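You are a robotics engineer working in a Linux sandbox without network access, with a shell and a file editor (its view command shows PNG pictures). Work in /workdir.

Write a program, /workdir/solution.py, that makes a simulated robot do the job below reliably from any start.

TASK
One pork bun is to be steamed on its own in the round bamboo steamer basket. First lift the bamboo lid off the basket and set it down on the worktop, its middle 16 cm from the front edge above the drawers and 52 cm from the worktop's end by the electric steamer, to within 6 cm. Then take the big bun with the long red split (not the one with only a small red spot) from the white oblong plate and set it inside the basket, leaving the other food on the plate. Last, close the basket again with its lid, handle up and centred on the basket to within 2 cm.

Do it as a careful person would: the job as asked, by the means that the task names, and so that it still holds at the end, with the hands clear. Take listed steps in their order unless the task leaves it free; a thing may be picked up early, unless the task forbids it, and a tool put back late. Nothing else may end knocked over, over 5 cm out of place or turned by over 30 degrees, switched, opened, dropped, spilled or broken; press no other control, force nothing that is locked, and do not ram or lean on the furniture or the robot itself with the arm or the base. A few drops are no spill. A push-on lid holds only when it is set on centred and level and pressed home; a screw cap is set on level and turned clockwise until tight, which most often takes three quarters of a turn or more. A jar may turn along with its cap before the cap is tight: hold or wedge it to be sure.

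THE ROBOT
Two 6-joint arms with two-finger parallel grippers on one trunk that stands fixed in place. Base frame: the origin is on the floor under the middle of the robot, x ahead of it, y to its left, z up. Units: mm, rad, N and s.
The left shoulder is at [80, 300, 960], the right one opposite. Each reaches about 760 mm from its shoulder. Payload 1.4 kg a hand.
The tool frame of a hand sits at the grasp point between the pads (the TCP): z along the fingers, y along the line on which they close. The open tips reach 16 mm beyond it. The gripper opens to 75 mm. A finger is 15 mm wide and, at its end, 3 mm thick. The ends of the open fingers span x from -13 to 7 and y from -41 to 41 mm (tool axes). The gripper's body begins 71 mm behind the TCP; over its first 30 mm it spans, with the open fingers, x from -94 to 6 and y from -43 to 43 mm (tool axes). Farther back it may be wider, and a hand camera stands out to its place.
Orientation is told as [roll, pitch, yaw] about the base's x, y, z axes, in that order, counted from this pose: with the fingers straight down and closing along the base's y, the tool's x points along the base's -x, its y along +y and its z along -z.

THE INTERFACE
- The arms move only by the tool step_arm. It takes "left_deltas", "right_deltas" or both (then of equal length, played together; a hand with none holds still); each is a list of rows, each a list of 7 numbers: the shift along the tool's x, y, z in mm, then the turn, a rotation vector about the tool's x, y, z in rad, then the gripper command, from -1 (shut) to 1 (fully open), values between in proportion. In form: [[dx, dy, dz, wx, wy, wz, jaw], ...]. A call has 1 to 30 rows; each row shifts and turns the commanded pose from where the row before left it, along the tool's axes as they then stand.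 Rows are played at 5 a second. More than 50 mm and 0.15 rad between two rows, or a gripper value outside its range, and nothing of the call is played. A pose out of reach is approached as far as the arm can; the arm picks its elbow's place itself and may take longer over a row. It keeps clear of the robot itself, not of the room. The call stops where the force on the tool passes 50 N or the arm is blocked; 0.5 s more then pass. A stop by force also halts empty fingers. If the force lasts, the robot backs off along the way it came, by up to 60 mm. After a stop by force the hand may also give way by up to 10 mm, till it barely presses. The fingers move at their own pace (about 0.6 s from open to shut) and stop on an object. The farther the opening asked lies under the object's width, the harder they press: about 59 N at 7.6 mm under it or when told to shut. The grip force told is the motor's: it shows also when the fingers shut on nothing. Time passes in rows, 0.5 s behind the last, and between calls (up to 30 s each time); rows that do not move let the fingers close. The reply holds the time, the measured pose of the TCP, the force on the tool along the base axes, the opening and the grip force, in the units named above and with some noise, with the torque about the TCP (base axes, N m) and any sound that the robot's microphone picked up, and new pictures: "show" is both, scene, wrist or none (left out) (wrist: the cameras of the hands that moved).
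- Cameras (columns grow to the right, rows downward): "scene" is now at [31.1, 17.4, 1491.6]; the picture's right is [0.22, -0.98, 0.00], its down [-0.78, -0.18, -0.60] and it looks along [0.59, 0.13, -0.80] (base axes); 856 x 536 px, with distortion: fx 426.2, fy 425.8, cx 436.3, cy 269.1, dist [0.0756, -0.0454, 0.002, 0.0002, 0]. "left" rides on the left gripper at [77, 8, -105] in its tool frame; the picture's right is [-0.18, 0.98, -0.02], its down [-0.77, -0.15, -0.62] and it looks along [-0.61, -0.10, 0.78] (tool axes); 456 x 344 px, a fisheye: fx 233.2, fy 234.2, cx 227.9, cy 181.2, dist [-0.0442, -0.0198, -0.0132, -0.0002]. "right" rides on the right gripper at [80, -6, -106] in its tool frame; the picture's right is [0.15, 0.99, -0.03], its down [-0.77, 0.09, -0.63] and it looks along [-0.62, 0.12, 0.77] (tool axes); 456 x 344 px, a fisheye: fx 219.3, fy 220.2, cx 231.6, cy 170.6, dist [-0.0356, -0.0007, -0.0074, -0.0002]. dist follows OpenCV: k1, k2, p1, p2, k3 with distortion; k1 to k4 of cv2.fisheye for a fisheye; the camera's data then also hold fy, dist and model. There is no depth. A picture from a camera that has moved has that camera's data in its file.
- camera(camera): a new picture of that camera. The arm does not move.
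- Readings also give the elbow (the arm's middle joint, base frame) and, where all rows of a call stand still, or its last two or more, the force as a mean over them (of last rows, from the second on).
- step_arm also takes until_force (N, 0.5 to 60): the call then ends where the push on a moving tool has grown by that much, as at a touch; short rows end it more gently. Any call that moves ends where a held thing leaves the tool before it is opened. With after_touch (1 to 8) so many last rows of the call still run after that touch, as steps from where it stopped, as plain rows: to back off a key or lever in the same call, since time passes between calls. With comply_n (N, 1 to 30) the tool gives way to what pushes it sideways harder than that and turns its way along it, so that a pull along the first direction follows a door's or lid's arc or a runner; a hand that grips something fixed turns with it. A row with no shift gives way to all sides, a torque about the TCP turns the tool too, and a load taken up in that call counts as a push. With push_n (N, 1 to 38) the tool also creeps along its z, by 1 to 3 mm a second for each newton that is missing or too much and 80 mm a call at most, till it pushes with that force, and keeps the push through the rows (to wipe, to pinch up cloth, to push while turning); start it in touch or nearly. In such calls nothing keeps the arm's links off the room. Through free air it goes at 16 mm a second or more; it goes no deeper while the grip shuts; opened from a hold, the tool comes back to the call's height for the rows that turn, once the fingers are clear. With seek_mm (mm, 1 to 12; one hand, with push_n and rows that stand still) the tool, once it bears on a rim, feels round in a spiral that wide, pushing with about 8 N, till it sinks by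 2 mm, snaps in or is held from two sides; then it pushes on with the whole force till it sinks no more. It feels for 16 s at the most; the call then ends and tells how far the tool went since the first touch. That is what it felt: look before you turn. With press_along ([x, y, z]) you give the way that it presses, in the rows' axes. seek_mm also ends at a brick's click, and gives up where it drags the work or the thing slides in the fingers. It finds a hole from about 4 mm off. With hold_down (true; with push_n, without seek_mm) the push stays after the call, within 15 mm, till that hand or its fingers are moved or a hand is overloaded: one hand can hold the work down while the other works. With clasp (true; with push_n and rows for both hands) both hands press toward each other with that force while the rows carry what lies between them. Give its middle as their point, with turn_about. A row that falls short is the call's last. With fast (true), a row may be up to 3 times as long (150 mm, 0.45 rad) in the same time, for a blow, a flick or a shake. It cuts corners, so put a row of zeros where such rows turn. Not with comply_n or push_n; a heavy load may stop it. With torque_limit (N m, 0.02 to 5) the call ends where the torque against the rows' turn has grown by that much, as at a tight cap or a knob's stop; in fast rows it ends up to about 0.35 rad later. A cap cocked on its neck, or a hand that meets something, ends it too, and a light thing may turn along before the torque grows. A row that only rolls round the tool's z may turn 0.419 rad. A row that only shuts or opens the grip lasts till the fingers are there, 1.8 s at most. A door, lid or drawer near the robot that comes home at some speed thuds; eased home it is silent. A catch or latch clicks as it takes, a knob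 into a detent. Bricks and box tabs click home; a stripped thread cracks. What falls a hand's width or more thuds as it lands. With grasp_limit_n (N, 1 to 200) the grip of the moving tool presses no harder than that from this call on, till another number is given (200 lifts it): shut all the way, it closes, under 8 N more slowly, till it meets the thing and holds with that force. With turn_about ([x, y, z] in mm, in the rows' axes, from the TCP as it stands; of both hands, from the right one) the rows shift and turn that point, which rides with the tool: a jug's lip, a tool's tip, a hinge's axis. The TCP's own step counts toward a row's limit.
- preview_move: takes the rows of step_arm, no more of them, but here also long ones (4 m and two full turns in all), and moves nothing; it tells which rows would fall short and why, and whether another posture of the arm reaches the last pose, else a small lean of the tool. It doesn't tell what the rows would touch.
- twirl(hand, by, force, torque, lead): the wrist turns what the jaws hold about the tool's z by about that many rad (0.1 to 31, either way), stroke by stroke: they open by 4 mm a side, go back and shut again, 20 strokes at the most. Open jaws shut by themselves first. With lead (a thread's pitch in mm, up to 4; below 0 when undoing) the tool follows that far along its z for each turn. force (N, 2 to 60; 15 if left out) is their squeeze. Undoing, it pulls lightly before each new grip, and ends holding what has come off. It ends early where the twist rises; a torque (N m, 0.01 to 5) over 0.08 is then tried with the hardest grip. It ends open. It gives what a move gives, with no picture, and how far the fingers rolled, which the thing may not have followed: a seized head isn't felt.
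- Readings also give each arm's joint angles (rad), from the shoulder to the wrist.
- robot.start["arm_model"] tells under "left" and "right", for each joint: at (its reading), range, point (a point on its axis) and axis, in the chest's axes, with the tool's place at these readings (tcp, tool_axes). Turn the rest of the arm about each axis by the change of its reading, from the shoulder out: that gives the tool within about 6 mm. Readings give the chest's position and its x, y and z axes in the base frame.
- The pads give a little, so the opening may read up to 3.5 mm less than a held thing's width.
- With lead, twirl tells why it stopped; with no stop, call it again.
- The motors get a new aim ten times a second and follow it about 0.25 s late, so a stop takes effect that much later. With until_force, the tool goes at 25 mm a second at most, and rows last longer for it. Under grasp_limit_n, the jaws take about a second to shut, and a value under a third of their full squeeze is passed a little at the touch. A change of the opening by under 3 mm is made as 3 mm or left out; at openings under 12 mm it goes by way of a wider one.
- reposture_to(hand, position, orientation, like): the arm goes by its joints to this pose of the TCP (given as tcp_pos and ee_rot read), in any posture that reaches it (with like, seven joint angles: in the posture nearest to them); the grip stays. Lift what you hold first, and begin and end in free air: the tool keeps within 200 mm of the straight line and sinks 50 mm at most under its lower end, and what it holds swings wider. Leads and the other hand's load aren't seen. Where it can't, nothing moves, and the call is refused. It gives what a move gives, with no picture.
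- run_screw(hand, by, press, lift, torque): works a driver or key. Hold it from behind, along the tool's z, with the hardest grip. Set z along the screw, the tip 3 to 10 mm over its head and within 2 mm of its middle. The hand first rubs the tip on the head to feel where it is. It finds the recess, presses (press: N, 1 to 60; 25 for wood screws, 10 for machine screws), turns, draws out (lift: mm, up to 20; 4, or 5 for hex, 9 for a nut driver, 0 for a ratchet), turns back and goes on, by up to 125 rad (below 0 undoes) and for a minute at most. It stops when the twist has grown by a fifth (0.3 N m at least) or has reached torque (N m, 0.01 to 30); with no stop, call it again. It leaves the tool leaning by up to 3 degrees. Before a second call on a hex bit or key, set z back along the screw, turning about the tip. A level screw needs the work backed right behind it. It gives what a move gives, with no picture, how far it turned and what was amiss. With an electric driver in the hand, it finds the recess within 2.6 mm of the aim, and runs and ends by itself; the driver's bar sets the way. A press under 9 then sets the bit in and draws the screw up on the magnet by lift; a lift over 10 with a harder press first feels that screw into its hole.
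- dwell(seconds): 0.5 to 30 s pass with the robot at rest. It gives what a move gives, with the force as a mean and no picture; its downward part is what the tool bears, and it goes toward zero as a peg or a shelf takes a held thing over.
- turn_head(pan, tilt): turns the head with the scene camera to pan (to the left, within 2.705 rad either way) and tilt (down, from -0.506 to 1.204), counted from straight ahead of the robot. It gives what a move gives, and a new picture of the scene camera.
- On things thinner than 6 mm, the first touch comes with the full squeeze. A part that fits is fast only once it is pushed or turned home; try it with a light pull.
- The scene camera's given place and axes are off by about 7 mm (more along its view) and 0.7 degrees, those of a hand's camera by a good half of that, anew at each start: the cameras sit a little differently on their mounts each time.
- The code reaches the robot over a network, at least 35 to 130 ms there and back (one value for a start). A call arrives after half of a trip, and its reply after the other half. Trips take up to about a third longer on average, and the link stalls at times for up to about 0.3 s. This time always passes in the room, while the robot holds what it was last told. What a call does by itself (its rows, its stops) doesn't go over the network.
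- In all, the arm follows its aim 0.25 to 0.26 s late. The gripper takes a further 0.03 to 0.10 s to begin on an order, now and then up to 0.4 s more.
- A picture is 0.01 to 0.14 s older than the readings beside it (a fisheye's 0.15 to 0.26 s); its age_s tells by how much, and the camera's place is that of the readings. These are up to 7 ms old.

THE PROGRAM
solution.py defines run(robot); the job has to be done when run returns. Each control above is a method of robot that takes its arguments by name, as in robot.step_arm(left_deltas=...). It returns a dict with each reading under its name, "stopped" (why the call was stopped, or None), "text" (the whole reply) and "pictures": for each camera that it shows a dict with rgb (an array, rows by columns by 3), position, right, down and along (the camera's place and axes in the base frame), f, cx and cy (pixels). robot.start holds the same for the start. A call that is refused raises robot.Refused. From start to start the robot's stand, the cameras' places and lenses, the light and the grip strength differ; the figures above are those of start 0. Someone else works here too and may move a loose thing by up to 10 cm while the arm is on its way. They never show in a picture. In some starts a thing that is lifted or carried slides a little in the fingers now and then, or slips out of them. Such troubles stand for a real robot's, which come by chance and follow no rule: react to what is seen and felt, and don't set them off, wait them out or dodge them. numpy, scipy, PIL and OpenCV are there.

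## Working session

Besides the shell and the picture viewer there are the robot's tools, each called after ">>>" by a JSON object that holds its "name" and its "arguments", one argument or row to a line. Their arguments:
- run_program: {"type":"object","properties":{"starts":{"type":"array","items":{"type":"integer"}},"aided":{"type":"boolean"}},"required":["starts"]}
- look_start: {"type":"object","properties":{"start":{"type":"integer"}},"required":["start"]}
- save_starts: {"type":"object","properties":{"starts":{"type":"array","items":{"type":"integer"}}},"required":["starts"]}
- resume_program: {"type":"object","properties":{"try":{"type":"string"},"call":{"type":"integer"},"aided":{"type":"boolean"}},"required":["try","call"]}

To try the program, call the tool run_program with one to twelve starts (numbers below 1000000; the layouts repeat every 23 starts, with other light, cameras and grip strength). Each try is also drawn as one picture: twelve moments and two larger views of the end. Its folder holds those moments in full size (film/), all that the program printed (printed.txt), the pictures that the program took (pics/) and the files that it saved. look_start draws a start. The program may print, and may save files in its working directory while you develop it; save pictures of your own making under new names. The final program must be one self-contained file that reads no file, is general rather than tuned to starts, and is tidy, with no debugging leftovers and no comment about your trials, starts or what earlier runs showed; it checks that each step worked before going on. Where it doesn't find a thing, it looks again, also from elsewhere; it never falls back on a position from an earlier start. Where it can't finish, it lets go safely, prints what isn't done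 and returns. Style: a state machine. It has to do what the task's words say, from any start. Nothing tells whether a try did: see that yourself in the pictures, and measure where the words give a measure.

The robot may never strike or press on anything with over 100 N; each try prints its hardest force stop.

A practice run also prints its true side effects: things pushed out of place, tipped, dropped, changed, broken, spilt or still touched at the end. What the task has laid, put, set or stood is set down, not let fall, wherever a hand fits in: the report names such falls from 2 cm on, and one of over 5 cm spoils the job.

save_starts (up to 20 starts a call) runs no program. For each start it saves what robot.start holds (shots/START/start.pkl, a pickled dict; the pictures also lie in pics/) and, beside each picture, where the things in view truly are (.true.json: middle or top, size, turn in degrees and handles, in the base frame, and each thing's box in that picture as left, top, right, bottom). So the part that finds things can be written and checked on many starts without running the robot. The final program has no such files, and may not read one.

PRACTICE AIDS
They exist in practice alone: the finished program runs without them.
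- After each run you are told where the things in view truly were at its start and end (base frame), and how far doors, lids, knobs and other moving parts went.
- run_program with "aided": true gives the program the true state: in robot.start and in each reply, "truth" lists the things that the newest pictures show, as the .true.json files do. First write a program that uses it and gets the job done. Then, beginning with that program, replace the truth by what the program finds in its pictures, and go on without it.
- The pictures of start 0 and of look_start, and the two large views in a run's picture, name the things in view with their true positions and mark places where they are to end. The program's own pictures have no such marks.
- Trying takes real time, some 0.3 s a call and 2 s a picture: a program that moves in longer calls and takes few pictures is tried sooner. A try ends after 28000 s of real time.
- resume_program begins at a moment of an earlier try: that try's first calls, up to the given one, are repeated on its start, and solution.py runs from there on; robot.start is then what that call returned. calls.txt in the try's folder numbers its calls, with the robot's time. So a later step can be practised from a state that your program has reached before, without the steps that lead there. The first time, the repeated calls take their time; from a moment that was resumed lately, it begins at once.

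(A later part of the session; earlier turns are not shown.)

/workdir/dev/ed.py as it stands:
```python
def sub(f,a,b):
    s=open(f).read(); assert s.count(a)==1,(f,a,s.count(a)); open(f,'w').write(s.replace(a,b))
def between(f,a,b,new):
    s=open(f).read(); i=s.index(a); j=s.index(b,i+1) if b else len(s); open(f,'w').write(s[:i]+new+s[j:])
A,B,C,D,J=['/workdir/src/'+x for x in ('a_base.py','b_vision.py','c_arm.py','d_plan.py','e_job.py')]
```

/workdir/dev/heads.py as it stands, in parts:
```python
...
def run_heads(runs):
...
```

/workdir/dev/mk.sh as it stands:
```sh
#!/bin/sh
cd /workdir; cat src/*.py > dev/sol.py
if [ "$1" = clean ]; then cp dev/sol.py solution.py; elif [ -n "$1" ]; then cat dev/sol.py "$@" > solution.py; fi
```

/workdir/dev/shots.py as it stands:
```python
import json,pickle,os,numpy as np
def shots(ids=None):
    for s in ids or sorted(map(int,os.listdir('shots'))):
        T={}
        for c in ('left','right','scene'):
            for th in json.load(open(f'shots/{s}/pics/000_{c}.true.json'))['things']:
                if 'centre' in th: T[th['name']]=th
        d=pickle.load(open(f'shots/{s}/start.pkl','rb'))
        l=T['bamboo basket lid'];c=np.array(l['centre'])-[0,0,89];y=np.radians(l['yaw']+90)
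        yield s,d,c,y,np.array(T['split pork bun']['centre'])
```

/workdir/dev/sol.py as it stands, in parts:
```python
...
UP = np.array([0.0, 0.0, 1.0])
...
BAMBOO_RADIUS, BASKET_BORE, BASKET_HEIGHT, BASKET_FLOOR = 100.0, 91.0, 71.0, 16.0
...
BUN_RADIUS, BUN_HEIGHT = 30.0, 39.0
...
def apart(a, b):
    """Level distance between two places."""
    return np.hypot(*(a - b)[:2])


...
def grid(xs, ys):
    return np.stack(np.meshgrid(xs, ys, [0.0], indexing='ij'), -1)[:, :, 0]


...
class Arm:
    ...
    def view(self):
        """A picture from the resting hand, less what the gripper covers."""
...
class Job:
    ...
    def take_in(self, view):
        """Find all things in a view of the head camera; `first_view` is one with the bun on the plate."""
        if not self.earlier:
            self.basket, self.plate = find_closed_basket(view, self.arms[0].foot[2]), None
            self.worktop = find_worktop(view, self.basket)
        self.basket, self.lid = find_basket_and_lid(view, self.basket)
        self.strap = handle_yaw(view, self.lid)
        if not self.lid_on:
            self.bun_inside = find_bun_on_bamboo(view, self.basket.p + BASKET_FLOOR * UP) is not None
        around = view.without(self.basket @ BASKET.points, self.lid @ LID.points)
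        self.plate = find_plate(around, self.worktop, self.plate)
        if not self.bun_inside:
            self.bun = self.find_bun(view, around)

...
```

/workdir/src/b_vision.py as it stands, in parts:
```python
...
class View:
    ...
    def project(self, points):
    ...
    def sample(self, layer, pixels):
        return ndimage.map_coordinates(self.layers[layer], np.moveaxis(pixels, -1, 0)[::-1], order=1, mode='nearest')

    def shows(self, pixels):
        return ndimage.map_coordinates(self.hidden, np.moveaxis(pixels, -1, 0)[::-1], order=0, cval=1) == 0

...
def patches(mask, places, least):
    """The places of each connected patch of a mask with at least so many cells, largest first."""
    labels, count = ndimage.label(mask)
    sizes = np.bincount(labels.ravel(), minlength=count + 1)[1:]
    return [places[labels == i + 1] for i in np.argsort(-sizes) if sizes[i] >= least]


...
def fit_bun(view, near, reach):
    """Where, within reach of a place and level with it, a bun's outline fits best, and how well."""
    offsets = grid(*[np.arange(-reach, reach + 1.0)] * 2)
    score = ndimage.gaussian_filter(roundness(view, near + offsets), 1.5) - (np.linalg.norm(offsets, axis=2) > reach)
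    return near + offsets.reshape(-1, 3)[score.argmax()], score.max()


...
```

```bash
cd /workdir && cat src/b_vision.py
```

```text
# ---------------------------------------------------------------- seeing

class View:
    """One picture with its camera, split into layers that bear changes of light and colour."""

    def __init__(self, picture):
        axes = np.array([picture['right'], picture['down'], picture['along']]).T
        self.camera = Pose(picture['position'], Rotation.from_matrix(axes).as_matrix())
        self.focal = np.array([picture['f'], picture.get('fy', picture['f'])])
        self.middle = np.array([picture['cx'], picture['cy']])
        self.dist = np.array(picture.get('dist', np.zeros(5)), float)
        self.fisheye = picture.get('model') == 'fisheye'
        rgb = cv2.GaussianBlur(picture['rgb'].astype(np.float32), (0, 0), 0.7)
        grey = rgb.mean(2)
        plain = (grey > np.median(grey) * 0.8) & (rgb.max(2) < 250)
        red, green, blue = np.moveaxis(rgb / np.median(rgb[plain] / grey[plain, None], 0), 2, 0)
        self.layers = {
            'light': np.log(grey + 20),
            'straw': ((red + green) / 2 - blue) / (np.maximum(red, green) + 40),
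            'red': (red - green - np.abs(green - blue)) / (grey + 40),
        }
        self.hidden = np.zeros(grey.shape, np.uint8)
        if self.fisheye:
            self.hidden[ndimage.minimum_filter(grey, 11) < 10] = 1

    def project(self, points):
        x, y, z = np.moveaxis(self.camera.inverse() @ points, -1, 0)
        k = self.dist
        if self.fisheye:
            off = np.hypot(x, y) + 1e-9
            angle = np.minimum(np.arctan2(off, z), 1.35)
            gain = angle * np.polyval([*k[::-1], 1], angle ** 2) / off
            return np.stack([x * gain, y * gain], -1) * self.focal + self.middle
        x, y = x / np.maximum(z, 1), y / np.maximum(z, 1)
        r2 = np.minimum(x * x + y * y, 2.2)
        gain = np.polyval([k[4], k[1], k[0], 1], r2)
        bent = [x * gain + 2 * k[2] * x * y + k[3] * (r2 + 2 * x * x),
                y * gain + 2 * k[3] * x * y + k[2] * (r2 + 2 * y * y)]
        return np.stack(bent, -1) * self.focal + self.middle

    def along_sight(self, place, z):
        """The place at height z that the camera sees in line with the given one."""
        sight = place - self.camera.p
        return self.camera.p + sight * (z - self.camera.p[2]) / sight[2]

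    def sample(self, layer, pixels):
        return ndimage.map_coordinates(self.layers[layer], np.moveaxis(pixels, -1, 0)[::-1], order=1, mode='nearest')

    def shows(self, pixels):
        return ndimage.map_coordinates(self.hidden, np.moveaxis(pixels, -1, 0)[::-1], order=0, cval=1) == 0

    def without(self, *bodies, margin=3):
        """This view less what convex bodies cover, each given by its points."""
        view = copy(self)
        view.hidden = self.hidden.copy()
        for points in bodies:
            hull = self.project(Body(points).outline(self.camera.p)).astype(np.int32)
            cv2.fillPoly(view.hidden, [hull], 1)
            cv2.polylines(view.hidden, [hull], True, 1, 2 * margin)
        return view

    def trace(self, points):
        """Pixels of closed outlines, and their outward normals."""
        pixels = self.project(points)
        tangent = unit(np.roll(pixels, -1, -2) - np.roll(pixels, 1, -2))
        return pixels, tangent[..., ::-1] * [1, -1]

    def drop(self, body, pixels, normals, width):
        """How clearly the layer shows a body's edge across an outline, in units of its contrast."""
        inner, outer = (pixels + way * (width + 1.2 * body.ridge) * normals for way in (-1, 1))
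        within, beyond = self.sample(body.layer, inner), self.sample(body.layer, outer)
        fall = within - beyond
        if body.ridge:
            within, on, beyond = ndimage.uniform_filter1d([within, self.sample(body.layer, pixels), beyond], 5, mode='wrap')
            gleam, shade = on - (within + beyond) / 2 - np.abs(within - beyond) / 5, np.tanh((beyond - on) / 0.1)
            fall = np.maximum(gleam, 2 * body.contrast * shade)
        return fall / body.contrast * (self.shows(inner) & self.shows(outer))

    def likeness(self, body, poses, width):
        """For each of many nearby poses, how well the body's outline lies on edges."""
        outline = body.outline(poses[0].inverse() @ self.camera.p, 60)
        pixels, normals = self.trace(np.array([pose @ outline for pose in poses]))
        return np.tanh(self.drop(body, pixels, normals, width) / 3).mean(1)


class Fit:
    """The values for which a body at pose_of(values) lies best on the edges of a picture.

    guess and covariance tell what is known beforehand. Afterwards `match` is the share of the
    visible outline that lies on an edge, and `seen` the share of the outline that is visible.
    """

    def __init__(self, view, body, pose_of, guess, covariance, tries=600):
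        self.view, self.body, self.pose_of = view, body, pose_of
        self.guess, self.trust = np.array(guess, float), np.linalg.inv(covariance)
        starts = np.random.default_rng(0).multivariate_normal(self.guess, covariance, tries)
        starts[0] = self.guess
        order = np.argsort(-view.likeness(body, [pose_of(start) for start in starts], 4))
        results = [self.refine(starts[i]) for i in {0, *order[:3]}]
        self.score, self.match, self.seen, self.values, self.covariance = max(results, key=lambda result: result[0])
        self.pose = pose_of(self.values)

    def refine(self, values):
        view, body = self.view, self.body
        for reach in (9, 6, 4, 3, 3):
            pose = self.pose_of(values)
            outline = body.outline(pose.inverse() @ view.camera.p)
            pixels, normals = view.trace(pose @ outline)
            offsets = np.arange(-reach, reach + 0.1, 0.25)
            drops = view.drop(body, pixels + offsets[:, None, None] * normals, normals, 1.2)
            miss, found = offsets[drops.argmax(0)], (drops.max(0) > 1) & view.shows(pixels)
            slope = np.stack([((view.project(self.pose_of(values + nudge) @ outline) - pixels) * normals).sum(1)
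                              for nudge in 1e-4 * np.eye(len(values))], 1) / 1e-4
            rest = miss
            for _ in range(4):
                weighted = slope.T * found / (1 + (2 * rest / reach) ** 2) ** 2 / 4
                trust = self.trust + weighted @ slope
                step = np.linalg.solve(trust, weighted @ miss - self.trust @ (values - self.guess))
                rest = miss - slope @ step
            values = values + step
        visible = view.shows(pixels)
        match = (found & (np.abs(rest) < 1.5)).sum() / max(visible.sum(), 1)
        score = (found * np.exp(-rest ** 2 / 2)).sum() - (values - self.guess) @ self.trust @ (values - self.guess) / 2
        return score, match, visible.mean(), values, np.linalg.inv(trust)

    def holds(self, match=0.6, seen=0.25):
        return self.match >= match and self.seen >= seen


def best_of(fits):
    return max(fits, key=lambda fit: fit.score, default=None)


def spread(*sigmas):
    return np.diag(np.square(sigmas))


def fit_level(view, body, guess, shift, rise=0.01, turn=1e-3, tries=600):
    """Fit a body that stands level near the pose guess."""
    return Fit(view, body, lambda v: level(v[:3], v[3]), [*guess.p, guess.yaw], spread(shift, shift, rise, turn), tries)


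def patches(mask, places, least):
    """The places of each connected patch of a mask with at least so many cells, largest first."""
    labels, count = ndimage.label(mask)
    sizes = np.bincount(labels.ravel(), minlength=count + 1)[1:]
    return [places[labels == i + 1] for i in np.argsort(-sizes) if sizes[i] >= least]


def bamboo_patches(view, z):
    """Middles, at height z, of the straw-coloured patches that are about as big as the basket."""
    places = grid(np.arange(150, 1100, 5.0), np.arange(-900, 900, 5.0)) + z * UP
    pixels = view.project(places)
    mask = (view.sample('straw', pixels) > 0.17) & view.shows(pixels)
    mask = ndimage.binary_opening(ndimage.binary_fill_holes(mask), iterations=5)
    return [patch.mean(0) for patch in patches(mask, places, 700) if len(patch) < 5000]


def find_closed_basket(view, rough_height):
    """The closed basket; its known size gives its distance and so the height of the worktop."""
    fits = [fit_level(view, CLOSED_BASKET, level(view.along_sight(middle, z + 50) - 50 * UP), 12, 20)
            for middle in bamboo_patches(view, rough_height) for z in rough_height + np.arange(-160, 81, 60)]
    best = best_of(fits)
    if best is None or not best.holds(0.7, 0.8):
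        raise Setback('the closed basket is not in sight')
    return fit_level(view, CLOSED_BASKET, best.pose, 200, 200, tries=1).pose


def brightening(light, axis, contrast=0.015):
    """From -1 to 1, how sharply it gets lighter along an axis."""
    return np.tanh(ndimage.gaussian_filter1d(light, 0.6, axis, order=1) / contrast)


def find_worktop(view, basket):
    """The worktop's front left corner, with x toward the wall and y toward the left.

    The worktop's end shows against the darker floor, and that edge stops at the front.
    """
    depth, across = np.arange(-420.0, 40, 2), np.arange(BAMBOO_RADIUS, 520, 2.0)

    def light(yaw, xs, ys):
        return view.sample('light', view.project(level(basket.p, yaw) @ grid(xs, ys)))

    found = []
    for yaw in np.arange(-25, 25.1, 0.5) * DEG:
        front = brightening(light(yaw, depth[depth < -BAMBOO_RADIUS], np.arange(-450.0, 100, 10)), 0).mean(1)
        end = -brightening(light(yaw, depth[depth > -140], across), 1, 0.05).mean(0)
        found.append((np.abs(front).max() + end.max(), end.max(), yaw, across[end.argmax()]))
    _, strength, yaw, y = max(found)
    edge = -brightening(light(yaw, depth, y + np.arange(-4, 5, 2.0)), 1, 0.05).min(1)
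    x = depth[np.cumsum(edge - strength * 0.7).argmin()]
    if strength < 0.4 or not view.shows(view.project(level(basket.p, yaw) @ [[x - 20, y + 20, 0]])).all():
        raise Setback("the worktop's corner is not in sight")
    return level(basket.p, yaw) @ Pose([x, y, 0])


def fit_plate(view, guess):
    """Fit the plate near the pose guess; its pose's x and y axes are stretched to its size."""
    return Fit(view, PLATE, lambda v: level(guess.p + [*v[:2], 0], guess.yaw + v[2]) @ Pose(0 * UP, np.diag([*v[3:], 1])),
               [0, 0, 0, 1, 1], spread(8, 8, 3 * DEG, 0.025, 0.025))


def find_plate(view, worktop, last):
    """The oblong plate, near its last pose if it has one, with x across it and toward the wall."""
    cell, found = 3.0, []
    halves = np.round(PLATE_HALF / cell).astype(int)
    for yaw in worktop.yaw + np.arange(-90, 90, 4) * DEG:
        places = level(worktop @ [300, -550, 0], yaw) @ grid(*[np.arange(-500, 500, cell)] * 2)
        light, sides = view.sample('light', view.project(places + PLATE_HEIGHT * UP)), []
        for axis, slack in enumerate((3, 5)):
            ridge = np.tanh(-ndimage.gaussian_filter1d(light, 1.0, axis, order=2) / 0.01)
            line = ndimage.maximum_filter1d(ndimage.uniform_filter1d(ridge, int(1.4 * halves[1 - axis]), 1 - axis), slack, axis)
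            sides += [np.roll(line, way * halves[axis], axis) for way in (1, -1)]
        score = ndimage.gaussian_filter(np.mean(sides, 0), 1)
        peaks = (score == ndimage.maximum_filter(score, 9)) & (score > 0.3)
        found += [(value, level(place, yaw)) for value, place in zip(score[peaks], places[peaks])]
    guesses = [last] if last else []
    for _, pose in sorted(found, key=lambda entry: -entry[0]):
        if all(apart(pose.p, other.p) > 20 for other in guesses) and not (last and apart(pose.p, last.p) > 150):
            guesses.append(pose)
        if len(guesses) == 10:
            break
    fit = best_of(fit_plate(view, guess) for guess in guesses)
    if fit is None or not fit.holds(0.65, 0.6):
        raise Setback('the plate is not in sight')
    return fit.pose


def red_marks(view, places):
    """Middle, length and strength of the thin dark red marks on a 1 mm grid of places."""
    pixels = view.project(places)
    red = ndimage.gaussian_filter(view.sample('red', pixels), 1.5)
    red = np.minimum(ndimage.white_tophat(red, 21), np.maximum(red - np.percentile(red, 60), 0))
    strength = np.sqrt(red * ndimage.black_tophat(view.sample('light', pixels), 21)) * view.shows(pixels)
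    for peak in np.argwhere((strength == ndimage.maximum_filter(strength, 31)) & (strength > 0.1)):
        labels, _ = ndimage.label(strength > 0.5 * strength[tuple(peak)])
        mark = places[labels == labels[tuple(peak)]]
        if len(mark) > 10:
            yield mark.mean(0), np.sqrt(16 * np.linalg.eigvalsh(np.cov(mark.T))[-1]), strength[tuple(peak)]


def roundness(view, places):
    """For a grid of places, how well edges form the outline of a bun that lies there."""
    outline = BUN.outline(view.camera.p - places.mean((0, 1)), 60)
    pixels, normals = view.trace(places[:, :, None] + outline)
    across, along = (view.drop(BUN, pixels, way, 1.1) for way in (normals, normals[..., ::-1] * [1, -1]))
    return ((across ** 2 - along ** 2) / (across ** 2 + along ** 2 + 1) + 0.5 * np.tanh(across / 1.5)).mean(2)


def fit_bun(view, near, reach):
    """Where, within reach of a place and level with it, a bun's outline fits best, and how well."""
    offsets = grid(*[np.arange(-reach, reach + 1.0)] * 2)
    score = ndimage.gaussian_filter(roundness(view, near + offsets), 1.5) - (np.linalg.norm(offsets, axis=2) > reach)
    return near + offsets.reshape(-1, 3)[score.argmax()], score.max()


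def find_split_bun(view, floor):
    """The bun with a long red split, and no mere spot, over a 1 mm grid of places on its support."""
    top = (BUN_HEIGHT - 5) * UP
    found = [(*fit_bun(view, middle - top, 22), strength) for middle, length, strength in red_marks(view, floor + top)
             if BUN_RADIUS / 2 < length < 2 * BUN_RADIUS and strength > 0.15]
    found = [(score * strength, place) for place, score, strength in found if score > 0.55]
    return max(found, key=lambda entry: entry[0])[1] if found else None


def find_bun_on_bamboo(view, middle):
    """The bun as a pale patch on the straw-coloured disc round middle."""
    offsets = grid(*[np.arange(-BASKET_BORE, BASKET_BORE, 2.0)] * 2)
    pixels = view.project(middle + offsets + BUN_HEIGHT * 0.6 * UP)
    straw = ndimage.gaussian_filter(view.sample('straw', pixels), 2)
    within = view.shows(pixels) & (np.linalg.norm(offsets, axis=2) < BASKET_BORE)
    pale = within & (straw < 0.7 * np.median(straw))
    found = patches(ndimage.binary_opening(pale, iterations=6), middle + offsets, 250)
    return fit_bun(view, found[0].mean(0), 10)[0] if found else None


def find_fallen_bun(view, earlier, worktop):
    """The bun, whichever way up, as an outline on the worktop or plate that an earlier view lacks."""
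    places = worktop @ grid(np.arange(0, 470, 2.5), -np.arange(0, 950, 2.5))
    now, then = (ndimage.gaussian_filter(roundness(each, places), 0.6) for each in (view, earlier))
    gain = (now - 0.7 * ndimage.maximum_filter(then, 7)) * (now > 0.65)
    return places.reshape(-1, 3)[gain.argmax()] if gain.max() > 0.5 else None


def resting_lid(basket, place):
    """The lid with its middle over a place: seated, on the basket's rim, leaning on it or beside it."""
    off = np.array([*place[:2], basket.p[2]]) - basket.p
    stages = [5, 15, 26, 36, 92, 105, 150, 190, 198]
    rise = np.interp(np.linalg.norm(off), stages, [LID_SEAT, 69, 70, 71, 71, 57, 41, 33, 0])
    tilt = np.interp(np.linalg.norm(off), stages, [0, -5, -10, 0, 0, 38, 29, 22, 0]) * DEG
    return Pose(basket.p + off + rise * UP, turned(tilt * np.cross(UP, unit(off))))


def fit_pair(view, basket):
    """Fits of the basket, near its given pose, and of the lid on or against it, each without the other."""
    lids = [resting_lid(basket, basket.p + off * heading(way)) for off in range(0, 211, 10) for way in np.arange(0, 6.28, 10 / (off + 1))]
    lid = lids[view.without(basket @ BASKET.points).likeness(LID, lids, 3).argmax()]
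    for _ in range(3):
        lid_fit = Fit(view.without(basket @ BASKET.points), LID, lambda v: resting_lid(basket, v).nudged([0, 0, *v[2:]]),
                      [*lid.p[:2], 0, 0, 0], spread(8, 8, 1, 1.5 * DEG, 1.5 * DEG), 200)
        basket_fit = fit_level(view.without(lid_fit.pose @ LID.points), BASKET, basket, 8, tries=200)
        basket, lid = basket_fit.pose, lid_fit.pose
    return basket_fit, lid_fit


def find_basket_and_lid(view, last):
    """The basket, which stood at `last`, and its lid, which is on it, against it or beside it."""
    z = last.p[2]
    spots = [Pose(middle).at_height(z) for middle in bamboo_patches(view, z + 35) if apart(middle, last.p) < 600]
    baskets, lids = ([fit_level(view, body, spot, 25) for spot in spots] for body in (BASKET, LID))
    pairs = [(basket, lid) for basket, lid in product(baskets, lids) if apart(basket.pose.p, lid.pose.p) > 1.95 * BAMBOO_RADIUS]
    pairs += [fit_pair(view, start) for start in [last, *(fit_level(view, CLOSED_BASKET, spot, 25).pose for spot in spots)]]
    basket, lid = max(pairs, key=lambda pair: sum(fit.seen * (2 * fit.match - 1) for fit in pair))
    if not (basket.holds(0.6, 0.15) and lid.holds()):
        raise Setback('the basket and its lid are not both in sight')
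    return basket.pose, lid.pose


def handle_yaw(view, lid):
    """The heading of the strap handle: the one along which the lid's middle is most streaked."""
    strap = grid(np.arange(-16.0, 17), np.arange(-16.0, 17)) + (HANDLE_TOP - 4) * UP

    def streak(yaw):
        light = view.sample('light', view.project(lid @ level(0 * UP, yaw) @ strap))
        return ndimage.gaussian_filter1d(light.mean(0), 2.5, order=1).std()

    return max(np.arange(-90, 90, 2) * DEG, key=streak)
```

```bash
cd /workdir && cat src/c_arm.py src/d_plan.py
```

```text
# ---------------------------------------------------------------- the arms

class Arm:
    """One arm, moved by where its hand truly is.

    `error` holds what the hand's camera has taught: six joint offsets and a shift of the frame.
    `aim` is the pose that the rows played so far command, as the robot itself counts it.
    """

    SHOULDER, LINKS, HAND, CRANK = 20.0, np.array([264.0, 252.2, 74.0]), 166.4, 44.0
    LONGEST, WIDEST = 514.0, 75.0
    LOWEST = np.array([-2.5, -1.53, 0.1, -1.29, -1.53, -2.05])
    HIGHEST = np.array([2.5, 2.05, 2.6, 1.77, 1.53, 2.05])
    FRICTION = np.array([0.18, 0.62, 0.42, 0.48, 0.3, 0.26]) * DEG
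    UNKNOWN = spread(*np.array([1.0, 1.0, 1.0, 3.0, 3.0, 3.0]) * DEG, 8, 8, 8)
    DRIFT = spread(*np.array([0.2, 0.2, 0.2, 0.6, 0.6, 0.6]) * DEG, 3, 3, 3)

    def __init__(self, robot, side):
        self.robot, self.side = robot, side
        outward = 1 if side == 'left' else -1
        self.foot = np.array(robot.start['chest position']) + [*robot.start['arm_model'][side]['point'][0][:2], 0]
        self.rest = Pose(self.foot + [230, 230 * outward, 120], attitude(40 * DEG * outward, 45 * DEG))
        self.error, self.doubt, self.mount = np.zeros(9), self.UNKNOWN, np.zeros(3)
        self.friction, self.sag = self.FRICTION, np.zeros(6)
        self.asked, self.parked = self.WIDEST, False
        self.take(robot.start)
        self.aim = self.read
        camera = self.read.inverse() @ View(robot.start['pictures'][side]).camera
        self.cube = camera @ [0, 0, -12]

    # kinematics

    def forward(self, joints):
        out, left = heading(joints[0]), heading(joints[0] + np.pi / 2)
        pitches = np.cumsum(joints[1:4])
        links = np.outer(np.sin(pitches), out) + np.outer(np.cos(pitches), UP)
        z = np.cos(joints[4]) * links[2] + np.sin(joints[4]) * left
        unrolled = np.cos(pitches[2]) * out - np.sin(pitches[2]) * UP
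        x = np.cos(joints[5]) * unrolled + np.sin(joints[5]) * np.cross(z, unrolled)
        place = self.foot + self.SHOULDER * out + self.LINKS @ links + self.HAND * z + self.CRANK * x
        return Pose(place, np.c_[x, np.cross(z, x), z])

    def inverse(self, pose):
        """Joint angles for a pose, and the distance from the shoulder to the wrist."""
        x, y, z = pose.R.T
        upper, fore, short = self.LINKS
        wrist = pose.p - self.HAND * z - self.CRANK * x - self.foot
        swing = bearing(wrist)
        out, left = heading(swing), heading(swing + np.pi / 2)
        pitch = np.arctan2(z @ out, z[2])
        ahead, above = wrist @ out - self.SHOULDER - short * np.sin(pitch), wrist[2] - short * np.cos(pitch)
        span = np.hypot(ahead, above)
        elbow = np.arccos(max(-1, min(1, (span ** 2 - upper ** 2 - fore ** 2) / (2 * upper * fore))))
        lift = np.arctan2(ahead, above) - np.arctan2(fore * np.sin(elbow), upper + fore * np.cos(elbow))
        unrolled = np.cos(pitch) * out - np.sin(pitch) * UP
        return np.array([swing, lift, elbow, wrapped(pitch - lift - elbow), np.arcsin(max(-1, min(1, z @ left))),
                         np.arctan2(-unrolled @ y, unrolled @ x)]), span

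    def true_pose(self, error):
        return self.forward(self.joints + error[:6]) + error[6:]

    @property
    def pose(self):
        return self.true_pose(self.error)

    def solve(self, pose):
        """The joint readings at which the hand truly has this pose, and its margins in mm.

        The first two margins, of the arm's length and the wrist's bend, grow toward the shoulder.
        """
        joints, span = self.inverse(pose + -self.error[6:])
        joints -= self.error[:6]
        ends = np.r_[np.roll(self.HIGHEST - joints, -3), np.delete(joints - self.LOWEST, 2)]
        return joints, np.r_[self.LONGEST - span, 100 * ends]

    def slack(self, *poses):
        return min(self.solve(pose)[1].min() for pose in poses)

    def facing(self, place):
        return bearing(place - self.foot)

    def drawn_in(self, pose, margin=4.0):
        """The pose, drawn toward the shoulder as far as it takes to reach it."""
        nearer = (pose + -pull * heading(self.facing(pose.p)) for pull in range(200))
        return next((near for near in nearer if self.solve(near)[1][:2].min() >= margin), pose)

    def room(self, pose, obstacles, opening):
        """The least gap between the hand, fingertips aside, and rings (middle of top, bore, radius)."""
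        flares = [(z, share * np.interp(z, [-50, -30, -10], [38, 22, 12])) for z in range(-70, -9, 4) for share in (0, 1)]
        points = [(5, way * (opening / 2 + flare), z) for z, flare in flares for way in (1, -1)]
        points += [(5, y, z) for y in (-43, 0, 43) for z in (-85, -100)]
        points += [self.cube * [share, share, 1] for share in (0.2, 0.4, 0.6, 0.8, 1)]
        radii = np.r_[np.zeros(len(points) - 5), 5, 5, 5, 5, 16]
        points, gaps = pose @ points, []
        for top, bore, radius in obstacles:
            out = np.linalg.norm((points - top)[:, :2], axis=1)
            beside, above = np.maximum(bore - out, out - radius), points[:, 2] - top[2]
            gaps.append(np.where((beside > 0) & (above > 0), np.hypot(beside, above), np.maximum(beside, above)) - radii)
        return np.min(gaps)

    # motion

    def take(self, reply):
        turn = Rotation.from_euler('xyz', reply[self.side + '_ee_rot']).as_matrix()
        self.read = Pose(reply[self.side + '_tcp_pos'], turn @ FINGERS_DOWN)
        self.joints = self.inverse(self.read)[0]
        self.opening, self.squeeze = reply[self.side + '_grip_width'], reply[self.side + '_gripper_force']

    @property
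    def lead(self):
        return self.inverse(self.aim)[0] - self.joints - self.sag

    def play(self, rows, **options):
        for first in range(0, len(rows), 30):
            chunk = [[*map(float, row), float(2 * self.asked / self.WIDEST - 1)] for row in rows[first:first + 30]]
            reply = self.robot.step_arm(**{self.side + '_deltas': chunk}, **options)
            self.take(reply)
            if reply['stopped']:
                self.aim = self.read
                raise Setback(reply['stopped'])

    def follow(self, path):
        """Go through joint readings, leading each joint by what friction and load hold it back."""
        self.parked = False
        joints, lead, rows = self.joints, self.lead, []
        for target in path:
            way, distance, joints = np.sign(target - joints), np.abs(target - joints), target
            fade = np.where(way * lead < self.friction, 0.002, 0.08)
            lead = lead + (way * self.friction - lead) * (1 - np.exp(-distance / fade))
            aim = self.forward(np.clip(joints + lead + self.sag, self.LOWEST, self.HIGHEST))
            for left in range(steps_between(self.aim, aim, 45, 0.13), 0, -1):
                step = self.aim.toward(aim, 1 / left)
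                rows.append([*(self.aim.inverse() @ step.p), *self.aim.turn_to(step)])
                self.aim = step
        self.play(rows)

    def move(self, *targets, step=15.0):
        """Move along straight lines, so many mm a row."""
        path, start = [], self.pose
        for target in targets:
            count = steps_between(start, target, step, step * 0.005)
            path += [start.toward(target, (i + 1) / count) for i in range(count)]
            start = target
        self.follow([self.solve(self.drawn_in(pose, 0))[0] for pose in path])

    def settle(self, target, step=8.0):
        """Move till the hand is at target, learning the joints' friction and sag on the way."""
        for _ in range(6):
            before = self.joints
            self.move(target, step=step)
            miss = np.linalg.norm(self.pose.p - target.p)
            way = np.sign(self.joints - before) * (np.abs(self.joints - before) > 0.002)
            surprise = (way * self.lead - self.friction * np.abs(way)) * np.sin(self.joints[2])
            self.sag = np.clip(self.sag + 0.5 * way * surprise, -2 * DEG, 2 * DEG)
            self.friction = np.clip(self.friction + 0.3 * surprise, self.FRICTION / 2, 2 * self.FRICTION)
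            if miss < 1.8:
                break
        if miss > 8:
            raise Setback(f'the {self.side} hand does not get to its place')

    def swing(self, target):
        """Move joint by joint between two poses in free air."""
        joints = self.solve(self.drawn_in(target))[0]
        count = int(np.abs(joints - self.joints).max() / 0.06) + 1
        self.follow(np.linspace(self.joints, joints, count + 1)[1:])

    def touch_down(self, target, name):
        """Sink over target till the hand, or what it holds, stalls on the named thing."""
        heights = [self.pose.p[2]]
        while len(heights) < 4 or heights[-4] - heights[-1] > 2.5:
            if heights[-1] < target.p[2] - 14:
                raise Setback(f'{name} is not felt where it should be')
            self.move(target.at_height(heights[-1] - 3))
            heights.append(self.pose.p[2])

    def grip(self, opening, force=None):
        self.asked = min(opening, self.WIDEST)
        self.play(np.zeros((3, 6)), **({'grasp_limit_n': force} if force else {}))

    def holds(self):
        """Whether a thing is between the fingers; on something soft they close till they feel it."""
        while self.squeeze < 0.6 and self.asked > 24:
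            self.grip(self.asked - 3.5)
        return self.squeeze >= 0.6 and self.opening > 2

    def rise_to(self, z):
        if self.pose.p[2] < z - 10:
            self.move(self.drawn_in(self.pose.at_height(z)))

    def park(self):
        """Go out of the head camera's sight; going there by reposture_to makes `aim` exact again."""
        self.asked, self.sag = self.WIDEST, np.zeros(6)
        self.swing(self.rest)
        rest = self.forward(self.solve(self.rest)[0])
        angles = Rotation.from_matrix(rest.R @ FINGERS_DOWN).as_euler('xyz')
        self.take(self.robot.reposture_to(hand=self.side, position=rest.p.tolist(), orientation=angles.tolist()))
        self.aim, self.parked = rest, True

    # the hand's camera

    def view(self):
        """A picture from the resting hand, less what the gripper covers."""
        self.play(np.zeros((2, 6)))
        view = View(self.robot.camera(camera=self.side)['pictures'][self.side])
        if not self.mount.any() and self.asked == self.WIDEST:
            self.mount = self.mount_error(view)
        view.camera += self.read.R @ self.mount
        sections = [(17, (-13, 8), (-1, 5)), (-52, (-60, 7), (-1, 42)), (-72, (-60, 7), (-1, 42))]
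        fingers = [[(x, way * (self.opening / 2 + y), z) for z, xs, ys in sections for x in xs for y in ys] for way in (1, -1)]
        body = list(product((-94, 6), (-60, 60), (-62, -140)))
        return view.without(*[self.read @ part for part in (*fingers, body)], margin=5)

    def mount_error(self, view):
        """How far, in tool axes, the camera sits from its given place, as the fingertips show it."""
        shift, doubt = np.zeros(3), spread(3, 3, 3)
        for way in 1, -1:
            finger = Body(FINGERTIP * [1, way, 1], 'light', -0.08)
            fit = Fit(view, finger, lambda v: self.read @ Pose([0, way * self.opening / 2, 0] - v), shift, doubt)
            if not fit.holds(0.55, 0.9):
                return np.zeros(3)
            shift, doubt = fit.values, fit.covariance
        return shift

    def as_read(self, thing, error):
        """Where points or a pose seem to be if the arm's readings are taken at their word."""
        return self.read @ self.true_pose(error).inverse() @ thing

    def sight(self, view, body, pose, hiding=()):
        """Correct `error` by a view of a body whose pose is known; tell whether it was there."""
        view = view.without(*[self.as_read(points, self.error) for points in hiding], margin=6)
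        fit = Fit(view, body, lambda error: self.as_read(pose, error), self.error, self.doubt + self.DRIFT)
        there = fit.holds(0.5)
        self.error, self.doubt = (fit.values, fit.covariance) if there else (self.error, self.UNKNOWN)
        return there

    def watch_lid(self, basket, guess):
        """The pose of the lid that the other hand holds over the basket."""
        view = self.view()
        if all(self.sight(view, BASKET, basket, [guess @ LID.points]) for _ in range(2)):
            fit = Fit(view.without(self.as_read(basket @ BASKET.points, self.error)), LID,
                      lambda v: self.as_read(guess.nudged(v), self.error), np.zeros(5), spread(8, 8, 5, 4 * DEG, 4 * DEG))
            if fit.holds():
                return guess.nudged(fit.values)
        raise Setback('the lid is not over the basket')


def steps_between(start, end, shift, turn):
    return int(max(np.linalg.norm(end.p - start.p) / shift, np.linalg.norm(start.turn_to(end)) / turn)) + 1


# ---------------------------------------------------------------- choosing grips

AMPLE = 14.0
LID_LIFT = 32.0
BUN_GRIP, BUN_FREE = 20.0, 62.0


class Plan:
    """An option, with its least margin to any limit or obstacle and a cost in like units."""

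    def __init__(self, margin, cost, **details):
        self.margin, self.cost = margin, cost
        self.__dict__.update(details)

    def merit(self):
        return min(self.margin, AMPLE) + 2 * min(self.margin, AMPLE / 3) - self.cost


def best_plan(plans):
    return max(plans, key=Plan.merit)


def degrees(first, last, step):
    return np.arange(first, last + step / 2, step) * DEG


def surface(z):
    return z * UP, -np.inf, np.inf


def disc(place, height, radius):
    return place + height * UP, -np.inf, radius


def wall(basket):
    return basket.p + BASKET_HEIGHT * UP, BASKET_BORE, BAMBOO_RADIUS


def on_handle(yaw, lean):
    """The hand, in the lid's frame, with its fingertips on the lid on both sides of the strap."""
    return Pose((LID_HEIGHT + 3 + 16 * np.cos(lean) + 5 * np.sin(lean)) * UP - 3 * heading(yaw), attitude(yaw, lean))


def plan_lid_grip(arm, lid, strap, lean, obstacles):
    """A pinch across the strap; the fingers turn the lid into line if they are a little askew."""
    def option(yaw):
        grip = lid @ on_handle(yaw, lean)
        askew = abs(wrapped(yaw - strap, np.pi)) / DEG
        margin = min(arm.slack(grip, grip + 20 * UP), 2 * arm.room(grip, obstacles, 50))
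        return Plan(margin, (askew / 9) ** 2, grip=grip, yaw=yaw)

    return best_plan(option(strap + end + off) for end in (0, np.pi) for off in degrees(-33, 33, 3))


def plan_lid_rest(arm, goal, leeway, lean, obstacles):
    """Where, within leeway of goal, and with what heading the arm best lets go of the lid."""
    def option(shift, turn):
        yaw = arm.facing(goal) + turn
        grip = Pose(goal + shift) @ on_handle(yaw, lean)
        gaps = [apart(goal + shift, top) - radius - BAMBOO_RADIUS for top, _, radius in obstacles if top[2] > goal[2] + 10]
        margin = min(arm.slack(grip, grip + 15 * UP) / 2 - 2, 2 * arm.room(grip, obstacles, 50), *gaps)
        return Plan(margin, np.linalg.norm(shift) / 5 + abs(turn) / DEG / 10, place=goal + shift, yaw=yaw, grip=grip)

    shifts = [share * leeway * heading(way) for share in (0.5, 1) for way in degrees(0, 330, 30) if leeway]
    return best_plan(option(shift, turn) for shift in [np.zeros(3), *shifts] for turn in degrees(-20, 20, 20))


def plan_lid_move(arms, lid, strap, goal, leeway, obstacles):
    def option(arm, lean):
        take, leave = plan_lid_grip(arm, lid, strap, lean, obstacles), plan_lid_rest(arm, goal, leeway, lean, obstacles)
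        cost = take.cost + leave.cost + abs(lean / DEG - 50) / 4
        return Plan(min(take.margin, leave.margin), cost, arm=arm, lean=lean, take=take, leave=leave)

    return best_plan(option(arm, lean) for arm in arms for lean in degrees(44, 66, 2))


def plan_bun_grip(arm, bun, square, lean_after, obstacles):
    """A grip from both sides, best with the heading `square` and about the lean it is let go with."""
    def option(yaw, lean):
        grip = Pose(bun + BUN_GRIP * UP - 3 * heading(yaw), attitude(yaw, lean))
        margin = min(arm.slack(grip, grip + 15 * UP), 1.5 * arm.room(grip, obstacles, arm.WIDEST))
        cost = abs(yaw - (arm.facing(bun) if square is None else square)) / DEG / 8 + (abs(lean - lean_after + 5 * DEG) / DEG / 10) ** 2
        return Plan(margin, cost, grip=grip, yaw=yaw, lean=lean)

    return best_plan(option(arm.facing(bun) + turn, lean) for turn in degrees(-48, 48, 6) for lean in degrees(21, 54, 3))


def plan_bun_rest(arm, floor, obstacles):
    """Where the bun is let go: as near a place on the floor it is to lie on as the hand gets."""
    yaw = arm.facing(floor)

    def option(lean, short, high):
        grip = Pose(floor + (BUN_GRIP + high) * UP - short * heading(yaw), attitude(yaw, lean))
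        margin = min(arm.slack(grip, grip + 10 * UP) + 3, arm.room(grip, obstacles, BUN_FREE) - 1)
        return Plan(margin, abs(lean / DEG - 40) / 6 + short / 6 + high, grip=grip, yaw=yaw, lean=lean)

    return best_plan(option(*choice) for choice in product(degrees(30, 62, 2), range(0, 41, 4), range(2, 12, 3)))


def plan_bun_move(arms, relief, bun, square, basket, lid, obstacles):
    """The bun's way into the basket or, if only a relieving arm reaches that, onto the lying lid."""
    inside = {arm: plan_bun_rest(arm, basket.p + BASKET_FLOOR * UP, obstacles) for arm in {*arms, *relief}}

    def option(arm, last):
        halt = lid + (LID_HEIGHT - 2) * UP - 62 * heading(last.facing(lid))
        leave = inside[arm] if arm is last else plan_bun_rest(arm, halt, obstacles)
        take = plan_bun_grip(arm, bun, square, leave.lean, obstacles)
        margin = min(take.margin, leave.margin + 6, inside[last].margin + 6)
        return Plan(margin, take.cost + inside[last].cost / 4 + 12 * (arm is not last), arm=arm, take=take, leave=leave)

    return best_plan(option(arm, last) for arm in arms for last in {arm, *relief})


def plan_plate_slide(arms, plate, stops, obstacles):
    """A pinch on the plate's front rim, one finger under it, that the arm can lead through all stops."""
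    half_width = PLATE_HALF[0] * np.linalg.norm(plate.R[:, 0])

    def option(arm, along, turn, lean, roll):
        hold = Pose([-1 - half_width, along, PLATE_HEIGHT], attitude(turn, lean, roll))
        grips = [stop @ hold for stop in stops]
        margin = min(arm.slack(*grips), *(arm.room(grip, obstacles, 25) for grip in grips))
        return Plan(margin, abs(along) / 8 + abs(turn) / DEG + (lean / DEG - 50) / 2, arm=arm, hold=hold, grip=grips[0])

    return best_plan(option(arm, along, turn, lean, -np.sign(arm.foot[1]) * np.pi / 2) for arm in arms
                     for along, turn, lean in product(range(-45, 46, 15), degrees(-5, 5, 5), degrees(50, 68, 3)))
```

```bash
cd /workdir && cat dev/heads.py dev/hs.py dev/o.sh dev/st.py dev/rp.py; ls runs | tail -30; ls runs/029_start23
```

```text
import sys,glob;sys.path.insert(0,'dev')
from rp import *
from shots import *
def start_heads(ids=None):
    for s,d,c,y,b in shots(ids):
        v=View(d['pictures']['scene']);k=find_closed_basket(v,960);w=level(k.p,y)@Pose([-165,250,0])
        yield dict(tag=str(s),view=v,pic=d['pictures']['scene'],K=k,D=k+LID_SEAT*UP,W=w,P=w@[374,-439,0],B=b+k.p-c)
def run_heads(runs):
    for run in runs:
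        off=None;T={}
        for n,r in V.load(run)[1:]:
            if 'scene' not in r['pictures']: T.update(truths(r));continue
            if 'left_tcp_pos' in r or f'[{n} ' in ''.join(l for l in open(f'runs/{run}/out.txt') if 'spy' in l): continue
            t=truths(r);T.update(t);v=View(r['pictures']['scene'])
            if off is None:
                k=find_closed_basket(v,960);off=k.p-T['K']['centre']+[0,0,35.5];w=level(k.p,(T['K']['yaw']+90)*DEG)@Pose([-165,250,0])
            g=lambda k,z:Pose(np.array(T[k]['centre'])+off-z*UP)
            yield dict(tag=f'{run}:{n}',view=v,pic=r['pictures']['scene'],K=g('K',35.5),D=g('D',25.5),W=w,P=g('P',11).p if 'P' in t else w@[374,-439,0],B=g('B',0).p,T=dict(T))
import sys,glob;sys.path.insert(0,'dev')
from view import *
fs=sorted(glob.glob(f'runs/{sys.argv[1]}/h[0-9]*.png'))
if len(sys.argv)>2: fs=[f for f in fs if int(sys.argv[2])<=int(f[-7:-4])<=int(sys.argv[3])]
cv2.imwrite('tmp/a.png',grid([cv2.imread(f) for f in fs],min(4,len(fs))))
#!/bin/sh
# usage: o.sh run from to
awk -v a=${2:-0} -v b=${3:-9999} '{if(substr($1,1,1)=="["){n=substr($1,2)+0}; if(n>=a&&n<=b)print}' /workdir/runs/$1/out.txt | sed 's/ err .*//; s/  */ /g; s/yNone t//; s/ [0-9]*s\]/]/; s/\[ /[/g' | grep -v 'grip . [0-9.]* [0-9.]* 0.0' | cut -c1-200
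"""one line per run: weakest sightings, spy heights"""
import sys,re,glob
for pat in sys.argv[1:]:
  for f in sorted(glob.glob(f'/workdir/runs/{pat}*/out.txt')):
    s=open(f).read();m={}
    for n,b,ok,a,se,chi in re.findall(r'\[(\d+) \S+\s+sight . (\w+) (\w+) (\S+) (\S+) chi (\S+)',s): m.setdefault(b,[]).append((float(a),float(se),float(chi),n))
    spy=[(round(float(b)-float(k)+4),q) for q,b,k in re.findall(r"spy (\S+) .*?'B', \[\S+ \S+ ([\d.]+)\].*?'K', \[\S+ \S+ ([\d.]+)\]",s)]
    print(f.split('/')[-2],*[f'{b[:3]} m{min(v)[0]}@{min(v)[3]} s{min(x[1] for x in v)} c{max(x[2] for x in v):.0f}' for b,v in m.items()],'drop',spy)
import sys,re;sys.path.insert(0,'dev')
import sol
from sol import *
import view as V
np.set_printoptions(precision=1,suppress=True,linewidth=200)
FITS=[]
_old=Fit.__init__
def _init(s,*a,**k): _old(s,*a,**k);FITS.append(s)
Fit.__init__=_init
N={'oblong dumpling plate':'P','split pork bun':'B','bamboo basket lid':'D','bamboo steamer':'K','round pork bun':'R'}
def truths(r): return {N[t['name']]:t for t in r.get('truth',[]) if t['name'] in N and 'centre' in t}
class Rb:
    def step_arm(s,**k): return s.r
    def camera(s,**k): return s.r
def draw(im,view,body,pose,col,Z=1,o=(0,0)):
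    px=view.project(pose@body.outline(pose.inverse()@view.camera.p))
    for p,ok in zip(px,view.shows(px)):
        if ok: cv2.circle(im,tuple(int(x) for x in (p-o+.5)*Z),int(Z>3),col,-1)
def replay(run):
    """yields n, job, reply, arm (None for head), body name, state"""
    L=V.load(run);rb=Rb();rb.start=L[0][1];j=Job(rb);tag={};st=None;op={'l':75,'r':75};ops={}
    for l in open(f'runs/{run}/out.txt'):
        m=re.match(r'\[(\d+) \d+s\] ([A-Z_]+)$',l)
        if m: st=m[2]
        m=re.match(r'\[(\d+) .*?sight (.) (\w+)',l)
        if m: tag[int(m[1])]=(j.arms[m[2]=='r'],m[3],st);ops[int(m[1])]=op[m[2]]
        m=re.match(r'\[(\d+) .*?grip (.) \S+ (\S+)',l)
        if m: op[m[2]]=float(m[3])
        m=re.match(r'\[(\d+) \d+s\]\s+basket',l)
        if m: tag[int(m[1])]=(None,'head',st)
    for n,r in L[1:]:
        if n not in tag:
            if 'scene' in r['pictures'] and n>10: tag[n]=(None,'headfail',st)
            else: continue
        a=tag[n][0]
        if a:
            st0=L[0][1];a.take(st0);mt=a.read.inverse()@View(st0['pictures'][a.side]).camera;rd=View(r['pictures'][a.side]).camera@mt.inverse()
            r={a.side+'_tcp_pos':rd.p,a.side+'_ee_rot':Rotation.from_matrix(rd.R@FINGERS_DOWN).as_euler('xyz'),a.side+'_grip_width':ops[n],**r}
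        rb.r=dict(r,stopped=None);yield (n,j,r,*tag[n])
015_start0
016_start0
017_start11
017_start12
017_start15
017_start16
017_start2
017_start6
018_start0
019_start11
019_start12
019_start14
019_start15
019_start16
019_start2
020_start16
021_start16
022_start12
023_start11
023_start15
023_start16
023_start18
023_start2
023_start3
024_start2
025_start18
026_start15
027_start39
028_start39
029_start23
calls.txt
ct.pkl
film
film.png
h011.png
h015.png
h018.png
h049.png
h053.png
h056.png
h080.png
h084.png
h087.png
h113.png
h117.png
h120.png
h144.png
h148.png
h151.png
h181.png
h185.png
h188.png
h205.png
h209.png
h212.png
h243.png
h246.png
h249.png
h254.png
h279.png
h282.png
h285.png
h289.png
h311.png
h314.png
h317.png
h321.png
h340.png
h343.png
h346.png
h351.png
h374.png
h377.png
h380.png
h385.png
h403.png
h406.png
h409.png
h414.png
h434.png
h437.png
h440.png
h444.png
h462.png
h465.png
h468.png
h474.png
h493.png
h496.png
h499.png
h506.png
h524.png
h527.png
h530.png
h536.png
h555.png
h558.png
h561.png
h566.png
h586.png
h589.png
h592.png
h597.png
h618.png
h621.png
h624.png
h629.png
h651.png
h654.png
h657.png
h661.png
log.pkl
out.txt
pics
printed.txt
solution.py
```

```bash
cd /workdir && export OMP_NUM_THREADS=1 && cat > tmp/t1.py <<'E'
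import sys;sys.path.insert(0,'dev')
from heads import *
import os
runs=[r for r in sorted(os.listdir('runs')) if r>='018' and os.path.exists(f'runs/{r}/log.pkl')]
def cand(view,middle):
    offsets = grid(*[np.arange(-BASKET_BORE, BASKET_BORE, 2.0)] * 2)
    pixels = view.project(middle + offsets + BUN_HEIGHT * 0.6 * UP)
    straw = ndimage.gaussian_filter(view.sample('straw', pixels), 2)
    within = view.shows(pixels) & (np.linalg.norm(offsets, axis=2) < BASKET_BORE)
    pale = within & (straw < 0.7 * np.median(straw))
    found = patches(ndimage.binary_opening(pale, iterations=6), middle + offsets, 250)
    return [(len(f),round(fit_bun(view,f.mean(0),10)[1],2),round(apart(f.mean(0),middle))) for f in found]
for r in runs:
  try:
    for h in run_heads([r]):
        if apart(h['K'].p,h['D'].p)>195:
            print(h['tag'],'B-K %.0f B-D %.0f'%(apart(h['B'],h['K'].p),apart(h['B'],h['D'].p)),cand(h['view'],h['K'].p+16*UP),cand(h['view'],h['D'].p+35*UP))
  except Exception as e: print(r,e)
E
python3 tmp/t1.py 2>&1 | tail -70
```

```text
019_start14:44 B-K 228 B-D 222 [] [(334, np.float32(0.12), 78)]
019_start14:84 B-K 6 B-D 263 [(960, np.float32(1.22), 11)] [(334, np.float32(0.13), 78)]
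019_start16:80 B-K 231 B-D 230 [] []
019_start16:118 B-K 145 B-D 239 [] []
019_start16:120 B-K 145 B-D 239 [] []
019_start16:122 B-K 145 B-D 239 [] []
019_start16:124 B-K 145 B-D 239 [] []
019_start16:126 B-K 145 B-D 239 [] []
022_start12:83 B-K 472 B-D 201 [] [(829, np.float32(0.07), 70)]
022_start12:119 B-K 4 B-D 274 [(1061, np.float32(1.07), 6)] [(855, np.float32(0.09), 70)]
022_start12:168 B-K 4 B-D 273 [(1068, np.float32(1.08), 6)] [(689, np.float32(0.14), 73)]
022_start12:200 B-K 4 B-D 253 [(1060, np.float32(1.09), 6)] [(708, np.float32(0.08), 72)]
023_start11:86 B-K 483 B-D 207 [] []
023_start11:123 B-K 22 B-D 248 [(937, np.float32(0.91), 26)] []
023_start15:80 B-K 478 B-D 206 [] []
023_start15:110 B-K 561 B-D 206 [] []
023_start15:141 B-K 554 B-D 200 [] []
023_start15:170 B-K 545 B-D 191 [] []
023_start15:203 B-K 14 B-D 340 [(1024, np.float32(0.96), 19)] []
023_start16:145 B-K 484 B-D 214 [] []
023_start16:181 B-K 4 B-D 273 [(880, np.float32(1.07), 9)] []
023_start18:85 B-K 484 B-D 212 [] [(995, np.float32(-0.09), 67)]
023_start18:105 B-K 486 B-D 214 [] [(994, np.float32(-0.07), 67)]
023_start18:140 B-K 21 B-D 250 [(965, np.float32(1.09), 25)] [(994, np.float32(-0.09), 67)]
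023_start2:79 B-K 479 B-D 205 [] [(685, np.float32(0.01), 72)]
023_start2:104 B-K 25 B-D 259 [(948, np.float32(1.19), 29)] [(693, np.float32(-0.01), 72)]
026_start15:78 B-K 477 B-D 204 [] []
026_start15:118 B-K 7 B-D 280 [(1006, np.float32(1.01), 7)] []
028_start39:262 B-K 489 B-D 274 [] []
029_start23:240 B-K 481 B-D 203 [] [(371, np.float32(0.08), 78)]
029_start23:276 B-K 483 B-D 205 [] [(372, np.float32(0.1), 78)]
029_start23:308 B-K 453 B-D 198 [] [(454, np.float32(0.1), 77)]
029_start23:337 B-K 453 B-D 198 [] [(454, np.float32(0.12), 77)]
029_start23:371 B-K 453 B-D 198 [] [(454, np.float32(0.1), 77)]
029_start23:400 B-K 453 B-D 198 [] [(454, np.float32(0.11), 77)]
029_start23:431 B-K 453 B-D 198 [] [(454, np.float32(0.08), 77)]
029_start23:459 B-K 453 B-D 198 [] [(453, np.float32(0.12), 77)]
029_start23:490 B-K 453 B-D 198 [] [(454, np.float32(0.08), 77)]
029_start23:521 B-K 453 B-D 198 [] [(454, np.float32(0.13), 77)]
029_start23:552 B-K 453 B-D 198 [] [(454, np.float32(0.1), 77)]
029_start23:583 B-K 453 B-D 198 [] [(453, np.float32(0.12), 77)]
029_start23:615 B-K 453 B-D 198 [] [(376, np.float32(0.12), 78)]
029_start23:648 B-K 453 B-D 198 [] [(377, np.float32(0.07), 78)]
029_start23:676 B-K 453 B-D 198 [] [(376, np.float32(0.12), 78)]
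```

```bash
cd /workdir && cat > tmp/e.py <<'E'
import sys;sys.path.insert(0,'dev')
from ed import *
sub(B,'''    found = patches(ndimage.binary_opening(pale, iterations=6), middle + offsets, 250)
    return fit_bun(view, found[0].mean(0), 10)[0] if found else None
''','''    pale = ndimage.binary_opening(pale, iterations=6)
    found = [fit_bun(view, patch.mean(0), 14) for patch in patches(pale, middle + offsets, 250)]
    return next((place for place, score in found if score > 0.35), None)
''')
sub(B,'"""The bun as a pale patch on','"""The bun as a pale, round patch on')
sub(J,'`first_view`','`earlier`')
E
python3 tmp/e.py && (cat dev/dbg.py dev/drop_tail.py; echo "_LIDS=[];_BUNS=[(130,530),(90,390),(250,380),(150,660)]") > tmp/w.py; dev/mk.sh tmp/w.py
```

```text
(no output)
```

>>> {"name": "run_program", "arguments": {
  "starts": [23],
  "aided": true
}}

```text
start 23: the program ran to its end; ended at 438 s after 253 calls; force stops 0; side effects: none; picture: runs/030_start23/film.png
truly, at the start (base frame, mm): bamboo basket lid middle [542.0, 127.0, 991.0], turned -90.0 degrees; front worktop strip top [514.0, -453.0, 902.0], turned -90.0 degrees; split pork bun middle [720.0, -17.0, 925.0]; bamboo steamer middle [542.0, 127.0, 938.0], turned -90.0 degrees; top middle unit pan drawer middle [624.0, -455.0, 772.0], slid to 0.0 (shut 0.0, open 475.0); top left unit drawer middle [630.0, 95.0, 772.0], slid to 0.0 (shut 0.0, open 475.0); steamer timer knob middle [724.0, 250.0, 975.0], turned to 0.0 degrees (shut 0.0, open 270.0); keep-warm button middle [731.0, 197.0, 957.0], slid to -0.0 (shut 0.0, open 2.0); shumai dumpling middle [720.0, -131.0, 920.0]; start button middle [730.0, 162.0, 957.0], slid to -0.0 (shut 0.0, open 2.0)
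truly, at the end (base frame, mm): bamboo basket lid middle [511.0, 102.0, 991.0], turned 46.0 degrees; front worktop strip top [514.0, -453.0, 902.0], turned -90.0 degrees; split pork bun middle [486.0, 67.0, 937.0]; bamboo steamer middle [510.0, 101.0, 938.0], turned -91.0 degrees
truly, parts that move: top middle unit pan drawer slides from 0 (shut) to 475 (open) mm: 0 at the start, 0 to 0 on the way, 0 at the end; top left unit drawer slides from 0 (shut) to 475 (open) mm: 0 at the start, 0 to 0 on the way, 0 at the end; steamer timer knob turns from 0 (shut) to 270 (open) degrees: 0 at the start, 0 to 0 on the way, 0 at the end; keep-warm button slides from 0 (shut) to 2 (open) mm: -0 at the start, -0 to -0 on the way, -0 at the end; start button slides from 0 (shut) to 2 (open) mm: -0 at the start, -0 to -0 on the way, -0 at the end; left browning dial turns from 0 (shut) to 240 (open) degrees: 48 at the start, 48 to 48 on the way, 48 at the end; left stop button slides from 0 (shut) to 2 (open) mm: -0 at the start, -0 to -0 on the way, -0 at the end; right stop button slides from 0 (shut) to 2 (open) mm: -0 at the start, -0 to -0 on the way, -0 at the end
{'take_plate': 2, 'take_lid': 2, 'take_bun': 3, 'recover': 3}
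place_bun: TEST bun let go at (130, 530)
place_bun: TEST bun let go at (90, 390)
place_bun: TEST bun let go at (250, 380)
```

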